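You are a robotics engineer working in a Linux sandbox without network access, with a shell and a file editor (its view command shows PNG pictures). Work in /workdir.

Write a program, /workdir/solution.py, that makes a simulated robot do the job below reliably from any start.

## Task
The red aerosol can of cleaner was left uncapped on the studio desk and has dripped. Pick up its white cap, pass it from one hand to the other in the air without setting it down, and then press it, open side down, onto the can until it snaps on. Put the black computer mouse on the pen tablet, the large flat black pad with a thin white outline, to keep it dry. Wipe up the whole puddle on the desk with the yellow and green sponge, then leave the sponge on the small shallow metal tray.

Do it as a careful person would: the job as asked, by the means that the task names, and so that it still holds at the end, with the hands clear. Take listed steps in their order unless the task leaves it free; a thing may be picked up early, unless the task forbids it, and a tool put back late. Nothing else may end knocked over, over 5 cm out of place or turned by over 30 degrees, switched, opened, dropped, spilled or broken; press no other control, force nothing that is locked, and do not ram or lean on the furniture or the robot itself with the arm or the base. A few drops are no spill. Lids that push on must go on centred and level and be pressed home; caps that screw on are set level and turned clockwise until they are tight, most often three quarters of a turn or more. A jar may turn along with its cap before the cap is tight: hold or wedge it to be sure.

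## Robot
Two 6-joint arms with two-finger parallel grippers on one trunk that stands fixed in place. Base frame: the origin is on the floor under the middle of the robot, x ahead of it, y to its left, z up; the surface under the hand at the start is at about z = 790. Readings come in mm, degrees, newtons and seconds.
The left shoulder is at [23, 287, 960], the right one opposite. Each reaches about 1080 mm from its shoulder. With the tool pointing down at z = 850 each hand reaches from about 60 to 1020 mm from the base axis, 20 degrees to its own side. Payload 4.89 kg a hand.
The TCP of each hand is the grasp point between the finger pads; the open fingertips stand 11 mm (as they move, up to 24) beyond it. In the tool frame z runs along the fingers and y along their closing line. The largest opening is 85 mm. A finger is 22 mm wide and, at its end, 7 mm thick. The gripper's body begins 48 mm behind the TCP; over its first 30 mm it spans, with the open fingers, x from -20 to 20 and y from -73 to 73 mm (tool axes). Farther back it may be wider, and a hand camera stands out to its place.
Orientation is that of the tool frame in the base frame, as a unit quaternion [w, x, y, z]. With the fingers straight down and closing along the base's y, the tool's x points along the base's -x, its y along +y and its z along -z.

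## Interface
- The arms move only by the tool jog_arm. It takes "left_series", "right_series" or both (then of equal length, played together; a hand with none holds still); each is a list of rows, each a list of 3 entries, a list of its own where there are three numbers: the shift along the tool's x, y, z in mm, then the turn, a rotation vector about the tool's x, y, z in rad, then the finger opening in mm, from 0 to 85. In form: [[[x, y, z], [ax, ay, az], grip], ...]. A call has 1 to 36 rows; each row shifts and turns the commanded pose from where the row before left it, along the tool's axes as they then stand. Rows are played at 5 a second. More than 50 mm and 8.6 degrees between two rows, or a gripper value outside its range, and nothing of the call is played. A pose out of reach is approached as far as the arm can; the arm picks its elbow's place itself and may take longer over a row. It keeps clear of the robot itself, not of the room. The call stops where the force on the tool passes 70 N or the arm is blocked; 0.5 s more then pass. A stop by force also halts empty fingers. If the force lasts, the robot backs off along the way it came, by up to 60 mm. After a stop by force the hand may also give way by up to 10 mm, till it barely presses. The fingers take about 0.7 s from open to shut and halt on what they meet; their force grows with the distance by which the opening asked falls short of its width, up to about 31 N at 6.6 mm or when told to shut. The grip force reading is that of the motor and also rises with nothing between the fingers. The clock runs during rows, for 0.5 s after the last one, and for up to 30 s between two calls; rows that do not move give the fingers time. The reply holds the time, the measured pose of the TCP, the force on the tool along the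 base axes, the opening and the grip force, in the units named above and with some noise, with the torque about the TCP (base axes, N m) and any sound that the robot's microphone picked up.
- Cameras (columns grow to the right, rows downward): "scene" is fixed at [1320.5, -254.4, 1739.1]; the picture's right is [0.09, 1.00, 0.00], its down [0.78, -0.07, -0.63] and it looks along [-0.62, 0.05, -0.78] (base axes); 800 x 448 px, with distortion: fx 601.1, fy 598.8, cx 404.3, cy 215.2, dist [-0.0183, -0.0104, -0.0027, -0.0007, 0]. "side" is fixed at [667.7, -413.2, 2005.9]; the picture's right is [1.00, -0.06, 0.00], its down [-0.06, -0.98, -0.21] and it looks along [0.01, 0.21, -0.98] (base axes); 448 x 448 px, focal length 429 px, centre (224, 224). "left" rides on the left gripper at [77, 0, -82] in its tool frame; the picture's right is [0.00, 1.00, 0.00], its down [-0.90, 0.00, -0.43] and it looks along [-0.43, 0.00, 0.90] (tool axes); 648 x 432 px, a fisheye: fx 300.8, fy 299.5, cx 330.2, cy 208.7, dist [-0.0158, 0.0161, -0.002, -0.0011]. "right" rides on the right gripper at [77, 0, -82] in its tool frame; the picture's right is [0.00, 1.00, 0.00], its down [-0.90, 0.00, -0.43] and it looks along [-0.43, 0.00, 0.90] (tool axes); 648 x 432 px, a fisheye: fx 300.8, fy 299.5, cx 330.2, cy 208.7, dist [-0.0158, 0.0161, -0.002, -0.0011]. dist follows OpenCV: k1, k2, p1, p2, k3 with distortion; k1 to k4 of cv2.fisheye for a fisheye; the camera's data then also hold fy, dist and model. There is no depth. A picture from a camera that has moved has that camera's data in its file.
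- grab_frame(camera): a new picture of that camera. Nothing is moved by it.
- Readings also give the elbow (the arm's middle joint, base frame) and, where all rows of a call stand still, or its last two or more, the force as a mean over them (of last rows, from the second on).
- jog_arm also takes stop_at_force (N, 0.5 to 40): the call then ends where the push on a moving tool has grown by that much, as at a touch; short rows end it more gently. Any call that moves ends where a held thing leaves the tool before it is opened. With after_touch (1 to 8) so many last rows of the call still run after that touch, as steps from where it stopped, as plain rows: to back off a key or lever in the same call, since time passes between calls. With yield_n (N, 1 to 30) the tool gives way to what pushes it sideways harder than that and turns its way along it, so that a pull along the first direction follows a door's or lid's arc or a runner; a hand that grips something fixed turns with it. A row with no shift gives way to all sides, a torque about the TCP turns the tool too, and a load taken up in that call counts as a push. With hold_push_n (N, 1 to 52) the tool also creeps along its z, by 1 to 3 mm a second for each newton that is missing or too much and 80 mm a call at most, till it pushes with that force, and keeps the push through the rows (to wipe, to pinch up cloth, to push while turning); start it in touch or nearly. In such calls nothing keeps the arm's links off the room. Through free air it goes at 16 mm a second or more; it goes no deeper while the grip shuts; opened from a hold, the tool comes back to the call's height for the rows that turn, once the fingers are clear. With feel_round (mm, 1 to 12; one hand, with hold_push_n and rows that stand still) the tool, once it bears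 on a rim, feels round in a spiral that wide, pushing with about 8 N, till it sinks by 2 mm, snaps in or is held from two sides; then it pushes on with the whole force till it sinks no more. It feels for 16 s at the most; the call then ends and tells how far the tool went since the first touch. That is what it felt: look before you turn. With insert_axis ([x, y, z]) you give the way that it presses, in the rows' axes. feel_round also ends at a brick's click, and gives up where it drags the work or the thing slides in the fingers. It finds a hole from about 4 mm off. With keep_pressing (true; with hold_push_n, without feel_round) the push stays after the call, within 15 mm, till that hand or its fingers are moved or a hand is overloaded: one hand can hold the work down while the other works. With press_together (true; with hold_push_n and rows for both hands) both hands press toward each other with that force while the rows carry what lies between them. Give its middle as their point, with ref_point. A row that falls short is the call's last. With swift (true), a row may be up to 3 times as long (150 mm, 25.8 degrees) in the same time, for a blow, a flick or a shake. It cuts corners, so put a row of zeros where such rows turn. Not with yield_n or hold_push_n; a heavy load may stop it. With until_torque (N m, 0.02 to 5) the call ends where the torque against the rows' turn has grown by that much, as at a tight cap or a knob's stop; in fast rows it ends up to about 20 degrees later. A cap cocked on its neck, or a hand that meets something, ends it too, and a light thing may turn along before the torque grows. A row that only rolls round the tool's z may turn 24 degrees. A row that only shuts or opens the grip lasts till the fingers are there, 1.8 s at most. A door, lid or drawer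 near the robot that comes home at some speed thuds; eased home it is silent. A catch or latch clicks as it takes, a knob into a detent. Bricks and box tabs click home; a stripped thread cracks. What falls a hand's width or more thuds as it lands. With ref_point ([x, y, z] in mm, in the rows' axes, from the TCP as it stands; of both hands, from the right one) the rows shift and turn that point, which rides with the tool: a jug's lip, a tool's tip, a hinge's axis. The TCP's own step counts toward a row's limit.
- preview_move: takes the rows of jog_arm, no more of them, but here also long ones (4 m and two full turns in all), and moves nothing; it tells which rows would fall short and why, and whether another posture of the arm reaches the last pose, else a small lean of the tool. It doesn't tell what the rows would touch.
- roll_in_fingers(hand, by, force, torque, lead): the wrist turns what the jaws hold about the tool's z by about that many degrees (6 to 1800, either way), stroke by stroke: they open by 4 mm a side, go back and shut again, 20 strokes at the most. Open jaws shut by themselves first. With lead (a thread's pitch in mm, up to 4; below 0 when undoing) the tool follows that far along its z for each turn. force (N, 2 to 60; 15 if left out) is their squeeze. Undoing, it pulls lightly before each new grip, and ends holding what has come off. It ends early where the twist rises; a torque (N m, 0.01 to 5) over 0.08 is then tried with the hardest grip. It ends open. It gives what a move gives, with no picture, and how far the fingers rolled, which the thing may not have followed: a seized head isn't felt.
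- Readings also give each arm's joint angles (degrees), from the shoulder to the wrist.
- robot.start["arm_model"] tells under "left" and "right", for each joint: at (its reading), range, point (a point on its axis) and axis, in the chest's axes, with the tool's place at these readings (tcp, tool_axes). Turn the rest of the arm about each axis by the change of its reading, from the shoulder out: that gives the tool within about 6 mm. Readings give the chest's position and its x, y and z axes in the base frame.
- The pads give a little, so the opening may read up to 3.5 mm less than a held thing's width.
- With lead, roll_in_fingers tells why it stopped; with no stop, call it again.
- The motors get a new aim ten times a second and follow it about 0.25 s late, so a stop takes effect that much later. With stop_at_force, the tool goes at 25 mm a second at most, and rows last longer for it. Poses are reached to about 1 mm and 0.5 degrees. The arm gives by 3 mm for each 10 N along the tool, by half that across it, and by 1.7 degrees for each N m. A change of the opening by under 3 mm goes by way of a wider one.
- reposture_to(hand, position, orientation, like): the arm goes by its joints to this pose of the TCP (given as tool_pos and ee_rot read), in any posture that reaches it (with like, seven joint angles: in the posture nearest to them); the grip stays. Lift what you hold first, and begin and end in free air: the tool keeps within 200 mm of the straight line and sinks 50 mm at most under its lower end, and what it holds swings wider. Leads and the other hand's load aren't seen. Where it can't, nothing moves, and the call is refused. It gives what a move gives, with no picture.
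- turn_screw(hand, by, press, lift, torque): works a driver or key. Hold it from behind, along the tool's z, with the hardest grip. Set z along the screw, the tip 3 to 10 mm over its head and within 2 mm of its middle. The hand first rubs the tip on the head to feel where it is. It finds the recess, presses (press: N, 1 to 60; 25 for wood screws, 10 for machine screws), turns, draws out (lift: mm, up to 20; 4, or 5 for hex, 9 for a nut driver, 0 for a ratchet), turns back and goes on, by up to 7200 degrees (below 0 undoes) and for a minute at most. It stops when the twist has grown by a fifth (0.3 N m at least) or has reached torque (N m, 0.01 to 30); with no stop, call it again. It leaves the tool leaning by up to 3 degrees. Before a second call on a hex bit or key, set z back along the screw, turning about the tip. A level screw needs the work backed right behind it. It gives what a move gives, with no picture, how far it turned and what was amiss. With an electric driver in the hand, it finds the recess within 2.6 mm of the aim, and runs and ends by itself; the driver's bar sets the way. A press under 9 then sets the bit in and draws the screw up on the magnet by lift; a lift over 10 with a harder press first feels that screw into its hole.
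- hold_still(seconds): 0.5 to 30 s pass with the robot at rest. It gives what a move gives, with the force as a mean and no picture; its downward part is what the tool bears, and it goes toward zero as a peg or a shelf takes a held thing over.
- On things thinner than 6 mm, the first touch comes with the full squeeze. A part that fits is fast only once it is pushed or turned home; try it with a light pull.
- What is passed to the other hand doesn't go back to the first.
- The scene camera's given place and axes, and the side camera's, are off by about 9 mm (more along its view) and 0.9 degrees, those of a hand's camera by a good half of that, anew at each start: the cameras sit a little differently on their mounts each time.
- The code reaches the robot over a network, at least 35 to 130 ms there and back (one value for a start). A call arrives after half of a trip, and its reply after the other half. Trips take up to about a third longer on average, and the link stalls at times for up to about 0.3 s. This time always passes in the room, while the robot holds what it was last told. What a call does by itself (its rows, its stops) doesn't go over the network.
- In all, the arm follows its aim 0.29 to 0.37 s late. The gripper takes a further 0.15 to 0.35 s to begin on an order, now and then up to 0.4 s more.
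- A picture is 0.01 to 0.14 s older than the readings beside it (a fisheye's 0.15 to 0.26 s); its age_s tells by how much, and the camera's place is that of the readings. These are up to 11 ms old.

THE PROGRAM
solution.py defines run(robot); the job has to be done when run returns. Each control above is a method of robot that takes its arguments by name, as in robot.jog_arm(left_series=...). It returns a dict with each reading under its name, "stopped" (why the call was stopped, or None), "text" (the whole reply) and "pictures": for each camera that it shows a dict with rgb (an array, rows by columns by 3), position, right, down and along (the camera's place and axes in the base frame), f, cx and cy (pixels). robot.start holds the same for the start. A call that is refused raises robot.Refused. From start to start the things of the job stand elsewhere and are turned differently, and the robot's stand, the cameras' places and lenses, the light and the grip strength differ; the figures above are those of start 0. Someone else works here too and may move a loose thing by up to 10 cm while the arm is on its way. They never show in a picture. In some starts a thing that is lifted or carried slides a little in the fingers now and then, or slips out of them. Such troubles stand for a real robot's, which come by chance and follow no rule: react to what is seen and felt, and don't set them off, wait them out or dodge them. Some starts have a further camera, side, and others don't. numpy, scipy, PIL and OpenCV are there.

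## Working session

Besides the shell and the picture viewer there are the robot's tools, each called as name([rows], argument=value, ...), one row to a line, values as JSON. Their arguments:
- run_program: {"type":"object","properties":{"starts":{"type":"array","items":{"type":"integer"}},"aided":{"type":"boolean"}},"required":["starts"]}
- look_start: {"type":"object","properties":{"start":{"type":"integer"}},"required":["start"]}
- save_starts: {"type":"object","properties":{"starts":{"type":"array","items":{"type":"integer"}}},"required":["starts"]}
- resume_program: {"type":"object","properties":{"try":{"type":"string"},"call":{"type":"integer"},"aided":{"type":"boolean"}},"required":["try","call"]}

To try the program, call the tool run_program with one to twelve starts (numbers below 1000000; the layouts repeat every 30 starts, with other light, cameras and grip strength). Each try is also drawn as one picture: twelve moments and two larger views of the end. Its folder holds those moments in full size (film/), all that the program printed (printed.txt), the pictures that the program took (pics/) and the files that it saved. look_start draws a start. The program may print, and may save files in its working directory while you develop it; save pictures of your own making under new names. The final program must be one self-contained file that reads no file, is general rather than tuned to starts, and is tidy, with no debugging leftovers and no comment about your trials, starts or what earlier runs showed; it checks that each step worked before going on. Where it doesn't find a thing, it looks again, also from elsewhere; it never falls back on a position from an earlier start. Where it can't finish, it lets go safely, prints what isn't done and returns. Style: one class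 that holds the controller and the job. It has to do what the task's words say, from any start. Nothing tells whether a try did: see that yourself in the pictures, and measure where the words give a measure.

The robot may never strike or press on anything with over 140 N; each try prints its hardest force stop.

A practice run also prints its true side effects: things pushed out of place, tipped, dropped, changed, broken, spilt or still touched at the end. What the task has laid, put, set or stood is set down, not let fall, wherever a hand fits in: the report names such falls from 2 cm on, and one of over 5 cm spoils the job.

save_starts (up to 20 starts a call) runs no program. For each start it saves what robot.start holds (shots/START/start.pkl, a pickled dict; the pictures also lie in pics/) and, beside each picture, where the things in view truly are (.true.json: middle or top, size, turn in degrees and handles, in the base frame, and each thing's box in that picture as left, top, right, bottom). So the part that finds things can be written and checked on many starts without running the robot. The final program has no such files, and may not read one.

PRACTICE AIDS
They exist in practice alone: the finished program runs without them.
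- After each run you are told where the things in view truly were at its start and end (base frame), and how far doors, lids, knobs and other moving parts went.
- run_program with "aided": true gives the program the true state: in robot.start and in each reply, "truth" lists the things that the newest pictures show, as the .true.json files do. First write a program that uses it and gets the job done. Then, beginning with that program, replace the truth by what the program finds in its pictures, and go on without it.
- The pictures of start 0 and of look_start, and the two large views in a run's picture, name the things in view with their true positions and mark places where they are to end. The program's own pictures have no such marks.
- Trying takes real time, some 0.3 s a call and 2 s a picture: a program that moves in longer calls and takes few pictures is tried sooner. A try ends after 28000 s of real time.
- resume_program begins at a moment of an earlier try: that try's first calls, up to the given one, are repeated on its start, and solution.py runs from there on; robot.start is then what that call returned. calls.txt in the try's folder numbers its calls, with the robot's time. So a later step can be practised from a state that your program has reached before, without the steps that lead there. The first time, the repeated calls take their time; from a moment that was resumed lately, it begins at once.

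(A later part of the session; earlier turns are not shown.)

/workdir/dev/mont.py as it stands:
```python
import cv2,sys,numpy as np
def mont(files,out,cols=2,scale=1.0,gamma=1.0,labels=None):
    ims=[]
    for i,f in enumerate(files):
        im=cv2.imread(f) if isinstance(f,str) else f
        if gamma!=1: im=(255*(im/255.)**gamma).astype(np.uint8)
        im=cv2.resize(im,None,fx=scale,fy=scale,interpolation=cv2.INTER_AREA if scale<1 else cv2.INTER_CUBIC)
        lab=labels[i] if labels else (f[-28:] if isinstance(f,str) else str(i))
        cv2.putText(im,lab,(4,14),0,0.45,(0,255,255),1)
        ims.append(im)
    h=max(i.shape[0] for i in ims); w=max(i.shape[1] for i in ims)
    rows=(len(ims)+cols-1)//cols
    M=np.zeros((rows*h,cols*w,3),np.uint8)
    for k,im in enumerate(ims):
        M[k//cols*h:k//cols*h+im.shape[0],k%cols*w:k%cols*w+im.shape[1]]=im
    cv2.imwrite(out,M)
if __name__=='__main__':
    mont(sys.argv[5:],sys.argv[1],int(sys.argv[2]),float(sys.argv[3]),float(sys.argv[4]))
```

run_program(starts=[7,1,5,14,17,21,24,26], aided=true)

```text
start 7: the program ran to its end; ended at 302 s after 98 calls; force stops 0; side effects: none; picture: runs/012_start7/film.png
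truly, at the start (base frame, mm): lid middle [580.0, -80.0, 816.0], turned -90.0 degrees; oven cleaner can middle [692.0, -66.0, 887.0], turned -15.0 degrees; computer mouse middle [544.0, 275.0, 811.0], turned -147.0 degrees; pen tablet middle [740.0, -390.0, 794.0], turned -87.0 degrees; bench sponge middle [720.0, 60.0, 806.0]; parts tray middle [530.0, -191.0, 797.0], turned -61.0 degrees; stage piano d sharp five key middle [477.0, 146.0, 736.0], turned to -0.0 degrees (shut 0.0, open 3.0); stage piano c sharp five key middle [477.0, 174.0, 736.0], turned to -0.0 degrees (shut 0.0, open 3.0); stage piano f sharp five key middle [477.0, 104.0, 736.0], turned to -0.0 degrees (shut 0.0, open 3.0); stage piano a sharp four key middle [477.0, 216.0, 736.0], turned to -0.0 degrees (shut 0.0, open 3.0); stage piano g sharp five key middle [477.0, 77.0, 736.0], turned to -0.0 degrees (shut 0.0, open 3.0); stage piano g sharp four key middle [477.0, 243.0, 736.0], turned to -0.0 degrees (shut 0.0, open 3.0); stage piano d five key middle [442.0, 160.0, 728.0], turned to -0.0 degrees (shut 0.0, open 3.0); stage piano a sharp five key middle [477.0, 51.0, 736.0], turned to -0.0 degrees (shut 0.0, open 3.0); stage piano e five key middle [441.0, 134.0, 728.0], turned to -0.0 degrees (shut 0.0, open 3.0); stage piano c five key middle [441.0, 186.0, 728.0], turned to -0.0 degrees (shut 0.0, open 3.0)
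truly, at the end (base frame, mm): lid middle [690.0, -66.0, 980.0], turned -115.0 degrees; oven cleaner can middle [690.0, -66.0, 887.0], turned -15.0 degrees; computer mouse middle [746.0, -304.0, 819.0], turned -175.0 degrees; pen tablet middle [740.0, -390.0, 794.0], turned -87.0 degrees; bench sponge middle [531.0, -189.0, 820.0]; parts tray middle [530.0, -191.0, 797.0], turned -61.0 degrees; stage piano f sharp three key middle [477.0, 434.0, 736.0], turned to -0.0 degrees (shut 0.0, open 3.0); stage piano g sharp three key middle [477.0, 408.0, 736.0], turned to -0.0 degrees (shut 0.0, open 3.0); wrist rest middle [615.0, 580.0, 798.0], turned -89.0 degrees; stage piano d sharp three key middle [477.0, 476.0, 736.0], turned to -0.0 degrees (shut 0.0, open 3.0); stage piano a sharp three key middle [477.0, 381.0, 736.0], turned to -0.0 degrees (shut 0.0, open 3.0); stage piano g three key middle [440.0, 420.0, 728.0], turned to -0.0 degrees (shut 0.0, open 3.0); stage piano c sharp three key middle [477.0, 504.0, 736.0], turned to -0.0 degrees (shut 0.0, open 3.0); stage piano f three key middle [440.0, 446.0, 728.0], turned to -0.0 degrees (shut 0.0, open 3.0); stage piano a three key middle [440.0, 395.0, 728.0], turned to -0.0 degrees (shut 0.0, open 3.0); stage piano e three key middle [441.0, 465.0, 728.0], turned to -0.0 degrees (shut 0.0, open 3.0)
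truly, parts that move: stage piano d sharp five key turns from 0 (shut) to 3 (open) degrees: -0 at the start, -0 to -0 on the way, -0 at the end; stage piano c sharp five key turns from 0 (shut) to 3 (open) degrees: -0 at the start, -0 to -0 on the way, -0 at the end; stage piano f sharp five key turns from 0 (shut) to 3 (open) degrees: -0 at the start, -0 to -0 on the way, -0 at the end; stage piano a sharp four key turns from 0 (shut) to 3 (open) degrees: -0 at the start, -0 to -0 on the way, -0 at the end; stage piano g sharp five key turns from 0 (shut) to 3 (open) degrees: -0 at the start, -0 to -0 on the way, -0 at the end; stage piano g sharp four key turns from 0 (shut) to 3 (open) degrees: -0 at the start, -0 to -0 on the way, -0 at the end; stage piano d five key turns from 0 (shut) to 3 (open) degrees: -0 at the start, -0 to -0 on the way, -0 at the end; stage piano a sharp five key turns from 0 (shut) to 3 (open) degrees: -0 at the start, -0 to -0 on the way, -0 at the end
The job is done.

start 1: the program ran to its end; ended at 820 s after 345 calls; force stops 0; side effects: bench sponge tipped; bench sponge on the floor; bench sponge was dropped, not set down; picture: runs/012_start1/film.png
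truly, at the start (base frame, mm): lid middle [630.0, -80.0, 816.0], turned -90.0 degrees; oven cleaner can middle [748.0, -89.0, 887.0], turned 5.0 degrees; computer mouse middle [777.0, 228.0, 811.0], turned -180.0 degrees; pen tablet middle [790.0, -390.0, 794.0], turned -87.0 degrees; bench sponge middle [783.0, 28.0, 806.0]; parts tray middle [612.0, -369.0, 797.0], turned 8.0 degrees; stage piano a sharp seven key middle [527.0, -279.0, 736.0], turned to -0.0 degrees (shut 0.0, open 3.0); stage piano g sharp seven key middle [527.0, -253.0, 736.0], turned to -0.0 degrees (shut 0.0, open 3.0); stage piano c eight key middle [500.0, -312.0, 728.0], turned to -0.0 degrees (shut 0.0, open 3.0); stage piano b seven key middle [490.0, -291.0, 728.0], turned to -0.0 degrees (shut 0.0, open 3.0); stage piano f sharp seven key middle [527.0, -227.0, 736.0], turned to -0.0 degrees (shut 0.0, open 3.0); stage piano a seven key middle [489.0, -266.0, 728.0], turned to -0.0 degrees (shut 0.0, open 3.0); stage piano g seven key middle [489.0, -240.0, 728.0], turned to -0.0 degrees (shut 0.0, open 3.0); stage piano d sharp seven key middle [527.0, -184.0, 736.0], turned to -0.0 degrees (shut 0.0, open 3.0); stage piano f seven key middle [490.0, -215.0, 728.0], turned to -0.0 degrees (shut 0.0, open 3.0); stage piano e seven key middle [491.0, -196.0, 728.0], turned to -0.0 degrees (shut 0.0, open 3.0)
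truly, at the end (base frame, mm): lid middle [748.0, -89.0, 980.0], turned -107.0 degrees; oven cleaner can middle [748.0, -89.0, 887.0], turned 5.0 degrees; computer mouse middle [798.0, -389.0, 819.0], turned 90.0 degrees; pen tablet middle [790.0, -390.0, 794.0], turned -87.0 degrees; bench sponge middle [336.0, 425.0, 16.0]; parts tray middle [612.0, -369.0, 797.0], turned 8.0 degrees; stage piano f sharp three key middle [527.0, 434.0, 736.0], turned to -0.0 degrees (shut 0.0, open 3.0); stage piano g sharp three key middle [527.0, 408.0, 736.0], turned to -0.0 degrees (shut 0.0, open 3.0); stage piano g three key middle [490.0, 420.0, 728.0], turned to -0.0 degrees (shut 0.0, open 3.0); stage piano f three key middle [490.0, 446.0, 728.0], turned to -0.0 degrees (shut 0.0, open 3.0); stage piano d sharp three key middle [527.0, 476.0, 736.0], turned to -0.0 degrees (shut 0.0, open 3.0); stage piano a sharp three key middle [527.0, 381.0, 736.0], turned to -0.0 degrees (shut 0.0, open 3.0); stage piano a three key middle [490.0, 395.0, 728.0], turned to -0.0 degrees (shut 0.0, open 3.0); stage piano e three key middle [491.0, 465.0, 728.0], turned to -0.0 degrees (shut 0.0, open 3.0); stage piano b three key middle [490.0, 370.0, 728.0], turned to -0.0 degrees (shut 0.0, open 3.0); stage piano d three key middle [492.0, 490.0, 728.0], turned to -0.0 degrees (shut 0.0, open 3.0)
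truly, parts that move: stage piano a sharp seven key turns from 0 (shut) to 3 (open) degrees: -0 at the start, -0 to -0 on the way, -0 at the end; stage piano g sharp seven key turns from 0 (shut) to 3 (open) degrees: -0 at the start, -0 to -0 on the way, -0 at the end; stage piano c eight key turns from 0 (shut) to 3 (open) degrees: -0 at the start, -0 to -0 on the way, -0 at the end; stage piano b seven key turns from 0 (shut) to 3 (open) degrees: -0 at the start, -0 to -0 on the way, -0 at the end; stage piano f sharp seven key turns from 0 (shut) to 3 (open) degrees: -0 at the start, -0 to -0 on the way, -0 at the end; stage piano a seven key turns from 0 (shut) to 3 (open) degrees: -0 at the start, -0 to -0 on the way, -0 at the end; stage piano g seven key turns from 0 (shut) to 3 (open) degrees: -0 at the start, -0 to -0 on the way, -0 at the end; stage piano d sharp seven key turns from 0 (shut) to 3 (open) degrees: -0 at the start, -0 to -0 on the way, -0 at the end
Not done: sponge on the tray

start 5: the program ran to its end; ended at 273 s after 81 calls; force stops 0; side effects: bench sponge was laid on the spill, not wiped over it; picture: runs/012_start5/film.png
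truly, at the start (base frame, mm): lid middle [630.0, -80.0, 816.0], turned -90.0 degrees; oven cleaner can middle [732.0, -87.0, 887.0], turned -82.0 degrees; computer mouse middle [651.0, 238.0, 811.0], turned -84.0 degrees; pen tablet middle [790.0, -390.0, 794.0], turned -87.0 degrees; bench sponge middle [801.0, 92.0, 806.0]; parts tray middle [612.0, -363.0, 797.0], turned -105.0 degrees; stage piano f sharp seven key middle [527.0, -227.0, 736.0], turned to -0.0 degrees (shut 0.0, open 3.0); stage piano g sharp seven key middle [527.0, -253.0, 736.0], turned to -0.0 degrees (shut 0.0, open 3.0); stage piano d sharp seven key middle [527.0, -184.0, 736.0], turned to -0.0 degrees (shut 0.0, open 3.0); stage piano a sharp seven key middle [527.0, -279.0, 736.0], turned to -0.0 degrees (shut 0.0, open 3.0); stage piano c sharp seven key middle [527.0, -156.0, 736.0], turned to -0.0 degrees (shut 0.0, open 3.0); stage piano f seven key middle [490.0, -215.0, 728.0], turned to -0.0 degrees (shut 0.0, open 3.0); stage piano g seven key middle [489.0, -240.0, 728.0], turned to -0.0 degrees (shut 0.0, open 3.0); stage piano e seven key middle [491.0, -196.0, 728.0], turned to -0.0 degrees (shut 0.0, open 3.0); stage piano a seven key middle [489.0, -266.0, 728.0], turned to -0.0 degrees (shut 0.0, open 3.0); stage piano d seven key middle [492.0, -170.0, 728.0], turned to -0.0 degrees (shut 0.0, open 3.0)
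truly, at the end (base frame, mm): lid middle [731.0, -86.0, 980.0], turned -104.0 degrees; oven cleaner can middle [731.0, -86.0, 887.0], turned -81.0 degrees; computer mouse middle [798.0, -333.0, 819.0], turned -61.0 degrees; pen tablet middle [790.0, -390.0, 794.0], turned -87.0 degrees; bench sponge middle [810.0, 90.0, 806.0]; parts tray middle [612.0, -363.0, 797.0], turned -105.0 degrees; stage piano f sharp three key middle [527.0, 434.0, 736.0], turned to -0.0 degrees (shut 0.0, open 3.0); stage piano g sharp three key middle [527.0, 408.0, 736.0], turned to -0.0 degrees (shut 0.0, open 3.0); stage piano g three key middle [490.0, 420.0, 728.0], turned to -0.0 degrees (shut 0.0, open 3.0); stage piano f three key middle [490.0, 446.0, 728.0], turned to -0.0 degrees (shut 0.0, open 3.0); stage piano d sharp three key middle [527.0, 476.0, 736.0], turned to -0.0 degrees (shut 0.0, open 3.0); stage piano a sharp three key middle [527.0, 381.0, 736.0], turned to -0.0 degrees (shut 0.0, open 3.0); stage piano e three key middle [491.0, 465.0, 728.0], turned to -0.0 degrees (shut 0.0, open 3.0); stage piano a three key middle [490.0, 395.0, 728.0], turned to -0.0 degrees (shut 0.0, open 3.0); stage piano d three key middle [492.0, 490.0, 728.0], turned to -0.0 degrees (shut 0.0, open 3.0); stage piano c sharp three key middle [527.0, 504.0, 736.0], turned to -0.0 degrees (shut 0.0, open 3.0)
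truly, parts that move: stage piano f sharp seven key turns from 0 (shut) to 3 (open) degrees: -0 at the start, -0 to -0 on the way, -0 at the end; stage piano g sharp seven key turns from 0 (shut) to 3 (open) degrees: -0 at the start, -0 to -0 on the way, -0 at the end; stage piano d sharp seven key turns from 0 (shut) to 3 (open) degrees: -0 at the start, -0 to -0 on the way, -0 at the end; stage piano a sharp seven key turns from 0 (shut) to 3 (open) degrees: -0 at the start, -0 to -0 on the way, -0 at the end; stage piano c sharp seven key turns from 0 (shut) to 3 (open) degrees: -0 at the start, -0 to -0 on the way, -0 at the end; stage piano f seven key turns from 0 (shut) to 3 (open) degrees: -0 at the start, -0 to -0 on the way, -0 at the end; stage piano g seven key turns from 0 (shut) to 3 (open) degrees: -0 at the start, -0 to -0 on the way, -0 at the end; stage piano e seven key turns from 0 (shut) to 3 (open) degrees: -0 at the start, -0 to -0 on the way, -0 at the end
Not done: puddle wiped up, sponge on the tray

start 14: the program ran to its end; ended at 367 s after 132 calls; force stops 0; side effects: none; picture: runs/012_start14/film.png
truly, at the start (base frame, mm): lid middle [530.0, -80.0, 816.0], turned -90.0 degrees; oven cleaner can middle [676.0, 95.0, 887.0], turned -42.0 degrees; computer mouse middle [483.0, 200.0, 811.0], turned 4.0 degrees; pen tablet middle [690.0, -390.0, 794.0], turned -87.0 degrees; bench sponge middle [656.0, 217.0, 806.0]; parts tray middle [480.0, -434.0, 797.0], turned -7.0 degrees; workstation e five key middle [829.0, 174.0, 854.0], turned to -0.0 degrees (shut 0.0, open 3.0); workstation d five key middle [829.0, 200.0, 854.0], turned to -0.0 degrees (shut 0.0, open 3.0); workstation f five key middle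 [828.0, 155.0, 854.0], turned to -0.0 degrees (shut 0.0, open 3.0); workstation c five key middle [829.0, 226.0, 854.0], turned to -0.0 degrees (shut 0.0, open 3.0); workstation g five key middle [827.0, 130.0, 854.0], turned to -0.0 degrees (shut 0.0, open 3.0); workstation b four key middle [828.0, 245.0, 854.0], turned to -0.0 degrees (shut 0.0, open 3.0); stage piano c sharp five key middle [427.0, 174.0, 736.0], turned to -0.0 degrees (shut 0.0, open 3.0); stage piano a sharp four key middle [427.0, 216.0, 736.0], turned to -0.0 degrees (shut 0.0, open 3.0); workstation a four key middle [827.0, 270.0, 854.0], turned to -0.0 degrees (shut 0.0, open 3.0); workstation a five key middle [827.0, 105.0, 854.0], turned to -0.0 degrees (shut 0.0, open 3.0)
truly, at the end (base frame, mm): lid middle [676.0, 95.0, 980.0], turned -76.0 degrees; oven cleaner can middle [676.0, 95.0, 887.0], turned -42.0 degrees; computer mouse middle [699.0, -391.0, 819.0], turned -90.0 degrees; pen tablet middle [690.0, -390.0, 794.0], turned -87.0 degrees; bench sponge middle [482.0, -434.0, 820.0]; parts tray middle [480.0, -434.0, 797.0], turned -7.0 degrees; wrist rest middle [565.0, 580.0, 798.0], turned -89.0 degrees; stage piano f sharp three key middle [427.0, 434.0, 736.0], turned to -0.0 degrees (shut 0.0, open 3.0); stage piano g sharp three key middle [427.0, 408.0, 736.0], turned to -0.0 degrees (shut 0.0, open 3.0); stage piano d sharp three key middle [427.0, 476.0, 736.0], turned to -0.0 degrees (shut 0.0, open 3.0); stage piano a sharp three key middle [427.0, 381.0, 736.0], turned to -0.0 degrees (shut 0.0, open 3.0); stage piano c sharp three key middle [427.0, 504.0, 736.0], turned to -0.0 degrees (shut 0.0, open 3.0); stage piano c sharp four key middle [427.0, 339.0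, 736.0], turned to -0.0 degrees (shut 0.0, open 3.0); stage piano g three key middle [390.0, 420.0, 728.0], turned to -0.0 degrees (shut 0.0, open 3.0); stage piano f three key middle [390.0, 446.0, 728.0], turned to -0.0 degrees (shut 0.0, open 3.0); stage piano e three key middle [391.0, 465.0, 728.0], turned to -0.0 degrees (shut 0.0, open 3.0)
truly, parts that move: workstation e five key turns from 0 (shut) to 3 (open) degrees: -0 at the start, -0 to -0 on the way, -0 at the end; workstation d five key turns from 0 (shut) to 3 (open) degrees: -0 at the start, -0 to -0 on the way, -0 at the end; workstation f five key turns from 0 (shut) to 3 (open) degrees: -0 at the start, -0 to -0 on the way, -0 at the end; workstation c five key turns from 0 (shut) to 3 (open) degrees: -0 at the start, -0 to -0 on the way, -0 at the end; workstation g five key turns from 0 (shut) to 3 (open) degrees: -0 at the start, -0 to -0 on the way, -0 at the end; workstation b four key turns from 0 (shut) to 3 (open) degrees: -0 at the start, -0 to -0 on the way, -0 at the end; stage piano c sharp five key turns from 0 (shut) to 3 (open) degrees: -0 at the start, -0 to -0 on the way, -0 at the end; stage piano a sharp four key turns from 0 (shut) to 3 (open) degrees: -0 at the start, -0 to -0 on the way, -0 at the end
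The job is done.

start 17: the program ran to its end; ended at 405 s after 139 calls; force stops 0; side effects: none; picture: runs/012_start17/film.png
truly, at the start (base frame, mm): lid middle [580.0, -80.0, 816.0], turned -90.0 degrees; oven cleaner can middle [704.0, -82.0, 887.0], turned 142.0 degrees; computer mouse middle [641.0, 270.0, 811.0], turned 44.0 degrees; pen tablet middle [740.0, -390.0, 794.0], turned -87.0 degrees; bench sponge middle [735.0, 38.0, 806.0]; parts tray middle [521.0, -392.0, 797.0], turned 10.0 degrees; stage piano c sharp five key middle [477.0, 174.0, 736.0], turned to -0.0 degrees (shut 0.0, open 3.0); stage piano a sharp four key middle [477.0, 216.0, 736.0], turned to -0.0 degrees (shut 0.0, open 3.0); stage piano d sharp five key middle [477.0, 146.0, 736.0], turned to -0.0 degrees (shut 0.0, open 3.0); stage piano g sharp four key middle [477.0, 243.0, 736.0], turned to -0.0 degrees (shut 0.0, open 3.0); stage piano f sharp five key middle [477.0, 104.0, 736.0], turned to -0.0 degrees (shut 0.0, open 3.0); stage piano f sharp four key middle [477.0, 269.0, 736.0], turned to -0.0 degrees (shut 0.0, open 3.0); stage piano c five key middle [441.0, 186.0, 728.0], turned to -0.0 degrees (shut 0.0, open 3.0); stage piano g sharp five key middle [477.0, 77.0, 736.0], turned to -0.0 degrees (shut 0.0, open 3.0); stage piano d five key middle [442.0, 160.0, 728.0], turned to -0.0 degrees (shut 0.0, open 3.0); stage piano b four key middle [440.0, 205.0, 728.0], turned to -0.0 degrees (shut 0.0, open 3.0)
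truly, at the end (base frame, mm): lid middle [702.0, -81.0, 980.0], turned -103.0 degrees; oven cleaner can middle [702.0, -81.0, 887.0], turned 142.0 degrees; computer mouse middle [753.0, -444.0, 819.0], turned 56.0 degrees; pen tablet middle [740.0, -390.0, 794.0], turned -87.0 degrees; bench sponge middle [520.0, -392.0, 820.0]; parts tray middle [521.0, -392.0, 797.0], turned 10.0 degrees; stage piano f sharp three key middle [477.0, 434.0, 736.0], turned to -0.0 degrees (shut 0.0, open 3.0); stage piano g sharp three key middle [477.0, 408.0, 736.0], turned to -0.0 degrees (shut 0.0, open 3.0); wrist rest middle [615.0, 580.0, 798.0], turned -89.0 degrees; stage piano d sharp three key middle [477.0, 476.0, 736.0], turned to -0.0 degrees (shut 0.0, open 3.0); stage piano a sharp three key middle [477.0, 381.0, 736.0], turned to -0.0 degrees (shut 0.0, open 3.0); stage piano g three key middle [440.0, 420.0, 728.0], turned to -0.0 degrees (shut 0.0, open 3.0); stage piano c sharp three key middle [477.0, 504.0, 736.0], turned to -0.0 degrees (shut 0.0, open 3.0); stage piano f three key middle [440.0, 446.0, 728.0], turned to -0.0 degrees (shut 0.0, open 3.0); stage piano e three key middle [441.0, 465.0, 728.0], turned to -0.0 degrees (shut 0.0, open 3.0); stage piano a three key middle [440.0, 395.0, 728.0], turned to -0.0 degrees (shut 0.0, open 3.0)
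truly, parts that move: stage piano c sharp five key turns from 0 (shut) to 3 (open) degrees: -0 at the start, -0 to -0 on the way, -0 at the end; stage piano a sharp four key turns from 0 (shut) to 3 (open) degrees: -0 at the start, -0 to -0 on the way, -0 at the end; stage piano d sharp five key turns from 0 (shut) to 3 (open) degrees: -0 at the start, -0 to -0 on the way, -0 at the end; stage piano g sharp four key turns from 0 (shut) to 3 (open) degrees: -0 at the start, -0 to -0 on the way, -0 at the end; stage piano f sharp five key turns from 0 (shut) to 3 (open) degrees: -0 at the start, -0 to -0 on the way, -0 at the end; stage piano f sharp four key turns from 0 (shut) to 3 (open) degrees: -0 at the start, -0 to -0 on the way, -0 at the end; stage piano c five key turns from 0 (shut) to 3 (open) degrees: -0 at the start, -0 to -0 on the way, -0 at the end; stage piano g sharp five key turns from 0 (shut) to 3 (open) degrees: -0 at the start, -0 to -0 on the way, -0 at the end
The job is done.

start 21: the program ran to its end; ended at 456 s after 159 calls; force stops 0; side effects: none; picture: runs/012_start21/film.png
truly, at the start (base frame, mm): lid middle [580.0, -80.0, 816.0], turned -90.0 degrees; oven cleaner can middle [726.0, -61.0, 887.0], turned 105.0 degrees; computer mouse middle [698.0, 243.0, 811.0], turned 33.0 degrees; pen tablet middle [740.0, -390.0, 794.0], turned -87.0 degrees; bench sponge middle [741.0, 88.0, 806.0]; parts tray middle [541.0, -286.0, 797.0], turned 54.0 degrees; stage piano c sharp five key middle [477.0, 174.0, 736.0], turned to -0.0 degrees (shut 0.0, open 3.0); stage piano d sharp five key middle [477.0, 146.0, 736.0], turned to -0.0 degrees (shut 0.0, open 3.0); stage piano a sharp four key middle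 [477.0, 216.0, 736.0], turned to -0.0 degrees (shut 0.0, open 3.0); stage piano g sharp four key middle [477.0, 243.0, 736.0], turned to -0.0 degrees (shut 0.0, open 3.0); stage piano f sharp five key middle [477.0, 104.0, 736.0], turned to -0.0 degrees (shut 0.0, open 3.0); stage piano f sharp four key middle [477.0, 269.0, 736.0], turned to -0.0 degrees (shut 0.0, open 3.0); stage piano g sharp five key middle [477.0, 77.0, 736.0], turned to -0.0 degrees (shut 0.0, open 3.0); stage piano c five key middle [441.0, 186.0, 728.0], turned to -0.0 degrees (shut 0.0, open 3.0); stage piano d five key middle [442.0, 160.0, 728.0], turned to -0.0 degrees (shut 0.0, open 3.0); stage piano b four key middle [440.0, 205.0, 728.0], turned to -0.0 degrees (shut 0.0, open 3.0)
truly, at the end (base frame, mm): lid middle [726.0, -61.0, 980.0], turned -94.0 degrees; oven cleaner can middle [726.0, -61.0, 887.0], turned 106.0 degrees; computer mouse middle [755.0, -475.0, 819.0], turned 60.0 degrees; pen tablet middle [740.0, -390.0, 794.0], turned -87.0 degrees; bench sponge middle [541.0, -285.0, 820.0]; parts tray middle [541.0, -286.0, 797.0], turned 54.0 degrees; stage piano f sharp three key middle [477.0, 434.0, 736.0], turned to -0.0 degrees (shut 0.0, open 3.0); stage piano g sharp three key middle [477.0, 408.0, 736.0], turned to -0.0 degrees (shut 0.0, open 3.0); wrist rest middle [615.0, 580.0, 798.0], turned -89.0 degrees; stage piano d sharp three key middle [477.0, 476.0, 736.0], turned to -0.0 degrees (shut 0.0, open 3.0); stage piano a sharp three key middle [477.0, 381.0, 736.0], turned to -0.0 degrees (shut 0.0, open 3.0); stage piano g three key middle [440.0, 420.0, 728.0], turned to -0.0 degrees (shut 0.0, open 3.0); stage piano c sharp three key middle [477.0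, 504.0, 736.0], turned to -0.0 degrees (shut 0.0, open 3.0); stage piano f three key middle [440.0, 446.0, 728.0], turned to -0.0 degrees (shut 0.0, open 3.0); stage piano a three key middle [440.0, 395.0, 728.0], turned to -0.0 degrees (shut 0.0, open 3.0); stage piano e three key middle [441.0, 465.0, 728.0], turned to -0.0 degrees (shut 0.0, open 3.0)
truly, parts that move: stage piano c sharp five key turns from 0 (shut) to 3 (open) degrees: -0 at the start, -0 to -0 on the way, -0 at the end; stage piano d sharp five key turns from 0 (shut) to 3 (open) degrees: -0 at the start, -0 to -0 on the way, -0 at the end; stage piano a sharp four key turns from 0 (shut) to 3 (open) degrees: -0 at the start, -0 to -0 on the way, -0 at the end; stage piano g sharp four key turns from 0 (shut) to 3 (open) degrees: -0 at the start, -0 to -0 on the way, -0 at the end; stage piano f sharp five key turns from 0 (shut) to 3 (open) degrees: -0 at the start, -0 to -0 on the way, -0 at the end; stage piano f sharp four key turns from 0 (shut) to 3 (open) degrees: -0 at the start, -0 to -0 on the way, -0 at the end; stage piano g sharp five key turns from 0 (shut) to 3 (open) degrees: -0 at the start, -0 to -0 on the way, -0 at the end; stage piano c five key turns from 0 (shut) to 3 (open) degrees: -0 at the start, -0 to -0 on the way, -0 at the end
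The job is done.

start 24: the program ran to its end; ended at 315 s after 110 calls; force stops 0; side effects: none; picture: runs/012_start24/film.png
truly, at the start (base frame, mm): lid middle [580.0, -80.0, 816.0], turned -90.0 degrees; oven cleaner can middle [756.0, -125.0, 887.0], turned -108.0 degrees; computer mouse middle [719.0, 272.0, 811.0], turned -19.0 degrees; pen tablet middle [688.0, -588.0, 794.0], turned 90.0 degrees; bench sponge middle [733.0, 37.0, 806.0]; parts tray middle [510.0, -401.0, 797.0], turned 29.0 degrees; stage piano c sharp five key middle [477.0, 174.0, 736.0], turned to -0.0 degrees (shut 0.0, open 3.0); stage piano d sharp five key middle [477.0, 146.0, 736.0], turned to -0.0 degrees (shut 0.0, open 3.0); stage piano a sharp four key middle [477.0, 216.0, 736.0], turned to -0.0 degrees (shut 0.0, open 3.0); stage piano f sharp five key middle [477.0, 104.0, 736.0], turned to -0.0 degrees (shut 0.0, open 3.0); stage piano g sharp four key middle [477.0, 243.0, 736.0], turned to -0.0 degrees (shut 0.0, open 3.0); stage piano g sharp five key middle [477.0, 77.0, 736.0], turned to -0.0 degrees (shut 0.0, open 3.0); stage piano f sharp four key middle [477.0, 269.0, 736.0], turned to -0.0 degrees (shut 0.0, open 3.0); stage piano d five key middle [442.0, 160.0, 728.0], turned to -0.0 degrees (shut 0.0, open 3.0); stage piano c five key middle [441.0, 186.0, 728.0], turned to -0.0 degrees (shut 0.0, open 3.0); stage piano e five key middle [441.0, 134.0, 728.0], turned to -0.0 degrees (shut 0.0, open 3.0)
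truly, at the end (base frame, mm): lid middle [755.0, -123.0, 980.0], turned -97.0 degrees; oven cleaner can middle [755.0, -123.0, 887.0], turned -109.0 degrees; computer mouse middle [676.0, -587.0, 819.0], turned -60.0 degrees; pen tablet middle [688.0, -588.0, 794.0], turned 90.0 degrees; bench sponge middle [507.0, -400.0, 820.0]; parts tray middle [510.0, -401.0, 797.0], turned 29.0 degrees; stage piano f sharp three key middle [477.0, 434.0, 736.0], turned to -0.0 degrees (shut 0.0, open 3.0); stage piano g sharp three key middle [477.0, 408.0, 736.0], turned to -0.0 degrees (shut 0.0, open 3.0); wrist rest middle [615.0, 580.0, 798.0], turned -89.0 degrees; stage piano d sharp three key middle [477.0, 476.0, 736.0], turned to -0.0 degrees (shut 0.0, open 3.0); stage piano a sharp three key middle [477.0, 381.0, 736.0], turned to -0.0 degrees (shut 0.0, open 3.0); stage piano c sharp three key middle [477.0, 504.0, 736.0], turned to -0.0 degrees (shut 0.0, open 3.0); stage piano g three key middle [440.0, 420.0, 728.0], turned to -0.0 degrees (shut 0.0, open 3.0); stage piano f three key middle [440.0, 446.0, 728.0], turned to -0.0 degrees (shut 0.0, open 3.0); stage piano e three key middle [441.0, 465.0, 728.0], turned to -0.0 degrees (shut 0.0, open 3.0); stage piano a three key middle [440.0, 395.0, 728.0], turned to -0.0 degrees (shut 0.0, open 3.0)
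truly, parts that move: stage piano c sharp five key turns from 0 (shut) to 3 (open) degrees: -0 at the start, -0 to -0 on the way, -0 at the end; stage piano d sharp five key turns from 0 (shut) to 3 (open) degrees: -0 at the start, -0 to -0 on the way, -0 at the end; stage piano a sharp four key turns from 0 (shut) to 3 (open) degrees: -0 at the start, -0 to -0 on the way, -0 at the end; stage piano f sharp five key turns from 0 (shut) to 3 (open) degrees: -0 at the start, -0 to -0 on the way, -0 at the end; stage piano g sharp four key turns from 0 (shut) to 3 (open) degrees: -0 at the start, -0 to -0 on the way, -0 at the end; stage piano g sharp five key turns from 0 (shut) to 3 (open) degrees: -0 at the start, -0 to -0 on the way, -0 at the end; stage piano f sharp four key turns from 0 (shut) to 3 (open) degrees: -0 at the start, -0 to -0 on the way, -0 at the end; stage piano d five key turns from 0 (shut) to 3 (open) degrees: -0 at the start, -0 to -0 on the way, -0 at the end
The job is done.

start 26: the program ran to its end; ended at 330 s after 110 calls; force stops 0; side effects: bench sponge was laid on the spill, not wiped over it; picture: runs/012_start26/film.png
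truly, at the start (base frame, mm): lid middle [580.0, -80.0, 816.0], turned -90.0 degrees; oven cleaner can middle [682.0, 114.0, 887.0], turned -87.0 degrees; computer mouse middle [710.0, 274.0, 811.0], turned -71.0 degrees; pen tablet middle [740.0, -390.0, 794.0], turned -87.0 degrees; bench sponge middle [755.0, 16.0, 806.0]; parts tray middle [557.0, -320.0, 797.0], turned 15.0 degrees
truly, at the end (base frame, mm): lid middle [682.0, 112.0, 980.0], turned -78.0 degrees; oven cleaner can middle [682.0, 112.0, 887.0], turned -87.0 degrees; computer mouse middle [749.0, -359.0, 819.0], turned -61.0 degrees; pen tablet middle [740.0, -390.0, 794.0], turned -87.0 degrees; bench sponge middle [762.0, 16.0, 806.0]; parts tray middle [557.0, -320.0, 797.0], turned 15.0 degrees; stage piano f sharp three key middle [477.0, 434.0, 736.0], turned to -0.0 degrees (shut 0.0, open 3.0); stage piano g sharp three key middle [477.0, 408.0, 736.0], turned to -0.0 degrees (shut 0.0, open 3.0); wrist rest middle [615.0, 580.0, 798.0], turned -89.0 degrees; stage piano d sharp three key middle [477.0, 476.0, 736.0], turned to -0.0 degrees (shut 0.0, open 3.0); stage piano a sharp three key middle [477.0, 381.0, 736.0], turned to -0.0 degrees (shut 0.0, open 3.0); stage piano g three key middle [440.0, 420.0, 728.0], turned to -0.0 degrees (shut 0.0, open 3.0); stage piano c sharp three key middle [477.0, 504.0, 736.0], turned to -0.0 degrees (shut 0.0, open 3.0); stage piano f three key middle [440.0, 446.0, 728.0], turned to -0.0 degrees (shut 0.0, open 3.0); stage piano e three key middle [441.0, 465.0, 728.0], turned to -0.0 degrees (shut 0.0, open 3.0); stage piano a three key middle [440.0, 395.0, 728.0], turned to -0.0 degrees (shut 0.0, open 3.0)
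truly, parts that move: clip launcher track one pan knob turns from 0 (shut) to 270 (open) degrees: 135 at the start, 135 to 135 on the way, 135 at the end; clip launcher track two pan knob turns from 0 (shut) to 270 (open) degrees: 135 at the start, 135 to 135 on the way, 135 at the end; clip launcher track three pan knob turns from 0 (shut) to 270 (open) degrees: 135 at the start, 135 to 135 on the way, 135 at the end; clip launcher track four pan knob turns from 0 (shut) to 270 (open) degrees: 135 at the start, 135 to 135 on the way, 135 at the end; workstation c seven key turns from 0 (shut) to 3 (open) degrees: -0 at the start, -0 to -0 on the way, -0 at the end; workstation b six key turns from 0 (shut) to 3 (open) degrees: -0 at the start, -0 to -0 on the way, -0 at the end; clip launcher track five pan knob turns from 0 (shut) to 270 (open) degrees: 135 at the start, 135 to 135 on the way, 135 at the end; workstation a six key turns from 0 (shut) to 3 (open) degrees: -0 at the start, -0 to -0 on the way, -0 at the end
Not done: puddle wiped up, sponge on the tray
```

```bash
cd /workdir; for s in 1 5 26; do echo == $s; grep -v "find\|is at" runs/012_start$s/out.txt | cut -c1-170 | sed -n '/done: mouse/,$p' | head -32; done; for s in 7 14 17 21 24; do echo == $s;  grep -i "slip\|now at\|wet\|not \|met \|missed\|check\|real" runs/012_start$s/out.txt | cut -c1-150; done; grep -h "press \|cap on\|cap in\|hand-over" runs/012_*/out.txt | cut -c1-120
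```

```text
== 1
 266.4 c94 [31] done: mouse on the tablet
 287.3 c100 [32]   grip left [ 782.8   29.5  824.5 -105.2   -0.    14.9] 37.8 8.4
 306.0 c104 [32]   left [605.8 -19.9 836.1   0.1  -0.3   0. ] F[-0.5, -0.5, 1.3] stopped in row 16 (left hand): the force on the tool changed 
 306.0 c104 [32] wiping 4 lanes at [606. -20. 836.   0.  -0.   0.]
 333.3 c112 [33] 0 mm2 still wet, True
 333.3 c112 [33] done: puddle wiped up
 348.7 c114 [33]   left [ 609.4 -109.5  835.3    0.     0.3    0.1] F[-0.3, -0.5, 2.0] stopped in row 22 (left hand): the force on the tool changed 
 358.0 c119 [33] the sponge is set down at [ 609. -110.]
 358.0 c120 [34] the sponge is now at [ 629. -111.]
 371.4 c121 [34]   left [ 452.9  431.6 1150.1   -0.1    0.1   -0.3] F[-0.4, 0.0, 0.5]  thud, thud, thud, thud
 436.0 c156 [49] the sponge is nowhere to be seen
 511.8 c193 [64] the sponge is nowhere to be seen
 587.1 c229 [79] the sponge is nowhere to be seen
 662.8 c267 [94] the sponge is nowhere to be seen
 739.7 c305 [109] the sponge is nowhere to be seen
 815.6 c343 [124] the sponge is nowhere to be seen
 820.2 c345 [124] real 1636 {'left': array([-1.6, -2.1, -5.2,  0.3, -0.2, -0.3]), 'right': array([-1.6,  3.4, -4.6,  0.3, -0.2,  0. ])}
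== 5
 193.1 c63 [21] done: mouse on the tablet
 217.3 c70 [22] the left hand missed the sponge: it closed to 35.7 mm
 233.7 c77 [23] the left hand missed the sponge: it closed to 28.6 mm
 237.9 c80 [24] neither hand has room to take the sponge
 237.9 c80 [24] neither hand has room to take the sponge
 237.9 c80 [24] neither hand has room to take the sponge
 237.9 c80 [24] neither hand has room to take the sponge
 237.9 c80 [24] neither hand has room to take the sponge
 237.9 c80 [24] neither hand has room to take the sponge
 237.9 c80 [24] neither hand has room to take the sponge
 237.9 c80 [24] neither hand has room to take the sponge
 237.9 c80 [24] neither hand has room to take the sponge
 237.9 c80 [24] neither hand has room to take the sponge
 273.0 c81 [24] real 579 {'left': array([-5.6, -2.4,  4.5, -0.1,  0.4, -0.2]), 'right': array([-0.3, -1.4, -4.4,  0.2,  0.3,  0.1])}
== 26
 226.6 c76 [23] done: mouse on the tablet
 242.7 c82 [24] the right hand missed the sponge: it closed to 50.3 mm
 255.2 c89 [26]   right [757.4  16.  826.8  80.6  19.9 -15. ] F[-0.7, -0.5, -1.6] stopped in row 17 (right hand): the force on the tool change 
 255.2 c89 [26] the right hand met something on its way down to the sponge
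 265.2 c94 [27]   right [757.3  15.5 826.7  80.6  19.9 -15. ] F[-2.3, 0.2, -1.0] stopped in row 17 (right hand): the force on the tool change 
 265.2 c94 [27] the right hand met something on its way down to the sponge
 275.6 c99 [28]   right [757.6  15.5 826.8  80.1  20.  -15.1] F[-1.2, 0.1, -0.5] stopped in row 17 (right hand): the force on the tool change 
 275.6 c99 [28] the right hand met something on its way down to the sponge
 290.2 c106 [29] the right hand missed the sponge: it closed to 34.4 mm
 294.7 c109 [30] neither hand has room to take the sponge
 294.7 c109 [30] neither hand has room to take the sponge
 294.7 c109 [30] neither hand has room to take the sponge
 294.7 c109 [30] neither hand has room to take the sponge
 294.7 c109 [30] neither hand has room to take the sponge
 294.7 c109 [30] neither hand has room to take the sponge
 294.7 c109 [30] neither hand has room to take the sponge
 330.1 c110 [30] real 706 {'left': array([-3.2,  2.5, -0.6,  0. ,  0. ,  0.5]), 'right': array([-6.7, -0.5, -5.3, -0.6, -0.2,  0.1])}
== 7
 165.7 c55 [18] the tablet is now at [ 746. -306.]
 185.2 c64 [21] the tablet is now at [ 750. -390.]
 252.3 c82 [23] 0 mm2 still wet, True
 296.0 c97 [27]   check [ 532.  -189.8  801.7  -61.     0.     0. ]
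 301.8 c98 [27] real 810 {'left': array([-0.1, -1.1,  1.4,  0.2,  0.2, -0.3]), 'right': array([ 1.7, -5.1,  1.4,  0.1, -0.1, -0.1])}
== 14
 114.4 c47 [16] the cap is not seen on the can
 277.6 c100 [29] 0 mm2 still wet, True
 361.9 c131 [35]   check [ 481.6 -433.3  800.7   -7.3    0.     0. ]
 367.3 c132 [35] real 984 {'left': array([  1.6,   0.1, -16.4,   0.6,   0.2,  -0.2]), 'right': array([3.4, 2.7, 8.3, 0. , 0.2, 0.4])}
== 17
 231.4 c79 [26] the tablet is now at [ 753. -445.]
 253.8 c88 [29] the tablet is now at [ 749. -389.]
 320.1 c108 [32] 0 mm2 still wet, True
 399.3 c138 [38]   check [ 519.1 -391.4  800.6   10.4    0.     0. ]
 405.1 c139 [38] real 953 {'left': array([-0.2,  1.3,  5.8,  0.1,  0.1,  0.1]), 'right': array([ 0.6, -0.7, -1.8,  0. ,  0.2,  0. ])}
== 21
 136.8 c51 [17] the left hand missed the mouse: it closed to 0.0 mm
 143.9 c54 [18] the mouse is now at [644. 289.]
 216.8 c74 [22] the tablet is now at [ 754. -474.]
 238.6 c83 [25] the tablet is now at [ 749. -389.]
 298.5 c100 [27] 0 mm2 still wet, True
 450.8 c158 [44]   check [ 540.  -284.4  801.8   53.5    0.     0. ]
 456.4 c159 [44] real 1220 {'left': array([ 3.7,  2.6, -5.4,  0.4,  0.4, -0.2]), 'right': array([ 1.2,  3.3,  0.5,  0.3, -0.2, -0.5])}
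== 24
 149.7 c52 [17] the mouse slipped out of the right hand
 174.8 c61 [19] the mouse slipped out of the right hand
 276.7 c95 [26] 0 mm2 still wet, True
 308.4 c109 [30]   check [ 506.3 -399.8  800.8   27.4    0.     0. ]
 314.7 c110 [30] real 864 {'left': array([ 6.1,  4.7,  5.1,  0.2, -0.6, -0.5]), 'right': array([ 3.9, -3.4, -2.3,  0. ,  0.4,  0.3])}
  79.5 c25 [12]   hand-over fit 0.58 [-0.4 -0.2  0.3  0.   0.5 -0.4]
 105.8 c38 [15]   cap in hand 0.55 [-1.6  3.3  1.8  0.   5.4  4.1]
 116.8 c42 [15]   press snap [ 0.2  0.2  0.2  0.2  0.2 -0.1] [0.0, -0.4, 0.5]
 121.0 c45 [16]   cap on can 0.96 [ 0.   0.  -1.8  0.   1.8  0.9]
  73.0 c26 [12]   hand-over fit 0.62 [ 1.2  0.4  0.4  0.  -0.9 -0.6]
  98.6 c40 [15]   cap in hand 0.59 [-2.7  2.5  2.4  0.   2.4  3.6]
 110.3 c44 [15]   press snap [-0.2 -0.2  0.2  0.1  0.  -0.4] [1.2, 1.0, 0.5]
 114.4 c47 [16]   cap on can 0.52 [ 0.   0.  -6.   0.  -6.3 -8.5]
 110.0 c39 [18]   hand-over fit 0.61 [ 1.6 -0.7 -2.5  0.   3.  -0.7]
 135.6 c51 [21]   cap in hand 0.65 [-1.3  1.3 -1.   0.   2.8  1.1]
 147.1 c55 [21]   press snap [-0.8  0.9 -0.3  0.1  0.4 -0.1] [1.3, -0.8, -0.6]
 151.4 c58 [22]   cap on can 0.95 [ 0.   0.  -0.5  0.   1.5  0.8]
  73.7 c25 [12]   hand-over fit 0.60 [ 0.7  0.4 -2.2  0.   2.  -0.2]
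  97.7 c37 [15]   cap in hand 0.60 [ 0.1  2.1 -0.7  0.   1.3  0.4]
 109.1 c41 [15]   press snap [-0.2 -0.1 -0.7  0.   0.5 -0.3] [-0.2, 0.1, 0.2]
 113.1 c44 [16]   cap on can 0.94 [ 0.   0.  -2.5  0.   1.6 -0.1]
  72.2 c25 [12]   hand-over fit 0.60 [-0.9 -0.3  0.6  0.   0.   1.4]
  92.7 c37 [15]   cap in hand 0.58 [ 0.7 -0.9  1.8  0.  -2.9 -0. ]
 104.2 c41 [15]   press snap [-0.   0.  -0.2  0.2  0.4  0. ] [0.6, 0.7, 0.7]
 108.3 c44 [16]   cap on can 0.95 [ 0.   0.  -0.3  0.   2.4  0.1]
  80.1 c25 [12]   hand-over fit 0.62 [-0.4 -0.  -1.1  0.   0.1  0.7]
 104.7 c37 [15]   cap in hand 0.64 [-1.1  2.1 -1.2  0.   3.2  2. ]
 115.9 c41 [15]   press snap [-0.8  0.2 -0.5 -0.   0.3 -0. ] [0.6, 0.3, 1.8]
 120.0 c44 [16]   cap on can 0.74 [ 0.   0.  -2.4  0.   0.8  0.7]
  84.8 c25 [12]   hand-over fit 0.63 [-0.2  1.2 -0.8  0.   0.9  0.3]
 111.5 c37 [15]   cap in hand 0.65 [ 0.2  0.6 -0.1  0.   1.3  0.3]
 123.4 c41 [15]   press snap [-0.3 -0.3 -0.7  0.1  0.2 -0. ] [-0.2, 0.7, 1.2]
 127.5 c44 [16]   cap on can 0.96 [ 0.   0.  -0.4  0.   1.   0.6]
  74.8 c23 [11]   hand-over fit 0.62 [ 0.4  1.   1.   0.  -2.6 -0.5]
 100.9 c35 [14]   cap in hand 0.63 [0.6 2.4 1.7 0.  3.2 0.6]
 113.4 c39 [14]   press snap [-0.   0.1  0.2  0.2  0.4 -0.2] [1.1, 0.5, 0.3]
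 117.8 c42 [15]   cap on can 0.68 [ 0.   0.  -3.5  0.  -6.4 -5.5]
```

```bash
cd /workdir; cat > dev/show.py <<'E'
import sys,pickle; sys.path.insert(0,'/workdir/dev')
from mont import mont
ims=[];tags=[]
for a in sys.argv[3:]:
    run,idx=a.split(':'); L=pickle.load(open(f'/workdir/runs/{run}/log.pkl','rb'))
    for i in eval(f'[{idx}]'):
        e=L[i]; ims.append(e['pic']['rgb'][:,:648,::-1].copy() if e['cam']!='scene' else e['pic']['rgb'][:432,76:724,::-1].copy()); tags.append(f"{run[4:]} {i} {e['cam']} {e['tag']}")
mont(ims,'/workdir/dev/m1.png',int(sys.argv[1]),float(sys.argv[2]),0.75,tags)
E
python dev/show.py 3 0.75 012_start1:31,32,33 012_start5:21,22,23 012_start26:23,26,29; python - <<'E'
import pickle
for s,r in ((1,(31,32,33)),(5,(21,22,23)),(26,(23,24,25,26,29))):
  L=pickle.load(open(f'/workdir/runs/012_start{s}/log.pkl','rb'))
  for i in r: 
    e=L[i]; print(s,i,e['r'][e['cam']+'_tool_pos'],e['truth']['bench sponge']['centre'],e['truth']['bench sponge']['top_z'],e['place'].get('sponge'))
E
grep "find sponge" runs/012_start{1,5,26}/out.txt | cut -c1-160 | head -24
```

```text
1 31 [757.3, 35.9, 917.7] [783.0, 28.0, 806.0] 822.0 [782.00792145  28.80363737 790.          74.39773931   0.
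   0.        ]
1 32 [712.4, 78.5, 977.4] [713.0, 80.0, 951.0] 977.0 None
1 33 [606.8, -109.7, 935.0] [608.0, -121.0, 904.0] 926.0 [ 6.09400000e+02 -1.09500000e+02  7.90000000e+02  3.43771927e-04
  0.00000000e+00  0.00000000e+00]
5 21 [776.1, 96.5, 919.9] [801.0, 92.0, 806.0] 822.0 [801.66403063  90.93987324 790.          78.9334164    0.
   0.        ]
5 22 [775.6, 96.2, 919.3] [805.0, 91.0, 806.0] 822.0 [800.9310338   91.48457148 790.          78.95833187   0.
   0.        ]
5 23 [779.5, 95.5, 920.1] [810.0, 90.0, 806.0] 822.0 [804.6536239   90.66162681 790.          79.3229134    0.
   0.        ]
26 23 [737.2, 2.2, 922.5] [755.0, 16.0, 806.0] 822.0 [755.14423284  17.07693204 790.          81.17772651   0.
   0.        ]
26 24 [738.0, 0.2, 921.6] [758.0, 16.0, 806.0] 822.0 [755.16350057  16.08803158 790.          80.93254261   0.
   0.        ]
26 25 [729.5, -13.5, 917.3] [758.0, 16.0, 806.0] 822.0 [758.05777738  16.20934374 790.          80.77140596   0.
   0.        ]
26 26 [727.7, -13.5, 916.1] [758.0, 16.0, 806.0] 822.0 [757.6723835   16.10663423 790.          80.57733811   0.
   0.        ]
26 29 [727.8, -14.7, 915.4] [762.0, 16.0, 806.0] 822.0 [757.83603048  16.28951539 790.          80.55501407   0.
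   0.        ]
runs/012_start1/out.txt:  20.6 c12 [8]   find sponge [782.   28.8 790.   74.4   0.    0. ] 0.59@782,28
runs/012_start1/out.txt: 278.8 c97 [32]   find sponge [782.9  28.1 790.   74.8   0.    0. ] 0.88@782,28 0.88@782,28 0.88@782,28
runs/012_start1/out.txt: 358.0 c120 [34]   find sponge [ 629.2 -111.4  790.    92.3    0.     0. ] 0.40@629,-111 0.23@605,-96 0.11@729,-132
runs/012_start1/out.txt: 376.9 c124 [35]   find sponge None 
runs/012_start1/out.txt: 379.2 c126 [36]   find sponge None 
runs/012_start1/out.txt: 380.9 c128 [37]   find sponge None 
runs/012_start1/out.txt: 411.6 c142 [43]   find sponge None 
runs/012_start1/out.txt: 436.0 c156 [49]   find sponge None 
runs/012_start1/out.txt: 449.3 c158 [50]   find sponge None 
runs/012_start1/out.txt: 451.7 c160 [51]   find sponge None 
runs/012_start1/out.txt: 453.4 c162 [52]   find sponge None 
runs/012_start1/out.txt: 486.5 c178 [58]   find sponge None 
runs/012_start1/out.txt: 511.8 c193 [64]   find sponge None 
runs/012_start1/out.txt: 526.0 c195 [65]   find sponge None 
runs/012_start1/out.txt: 528.4 c197 [66]   find sponge None 
runs/012_start1/out.txt: 530.1 c199 [67]   find sponge None 
runs/012_start1/out.txt: 561.8 c214 [73]   find sponge None 
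runs/012_start1/out.txt: 587.1 c229 [79]   find sponge None 
runs/012_start1/out.txt: 600.7 c232 [80]   find sponge None 
runs/012_start1/out.txt: 603.0 c234 [81]   find sponge None 
runs/012_start1/out.txt: 604.8 c236 [82]   find sponge None 
runs/012_start1/out.txt: 636.4 c251 [88]   find sponge None 
runs/012_start1/out.txt: 662.8 c267 [94]   find sponge None 
runs/012_start1/out.txt: 677.5 c270 [95]   find sponge None 
```

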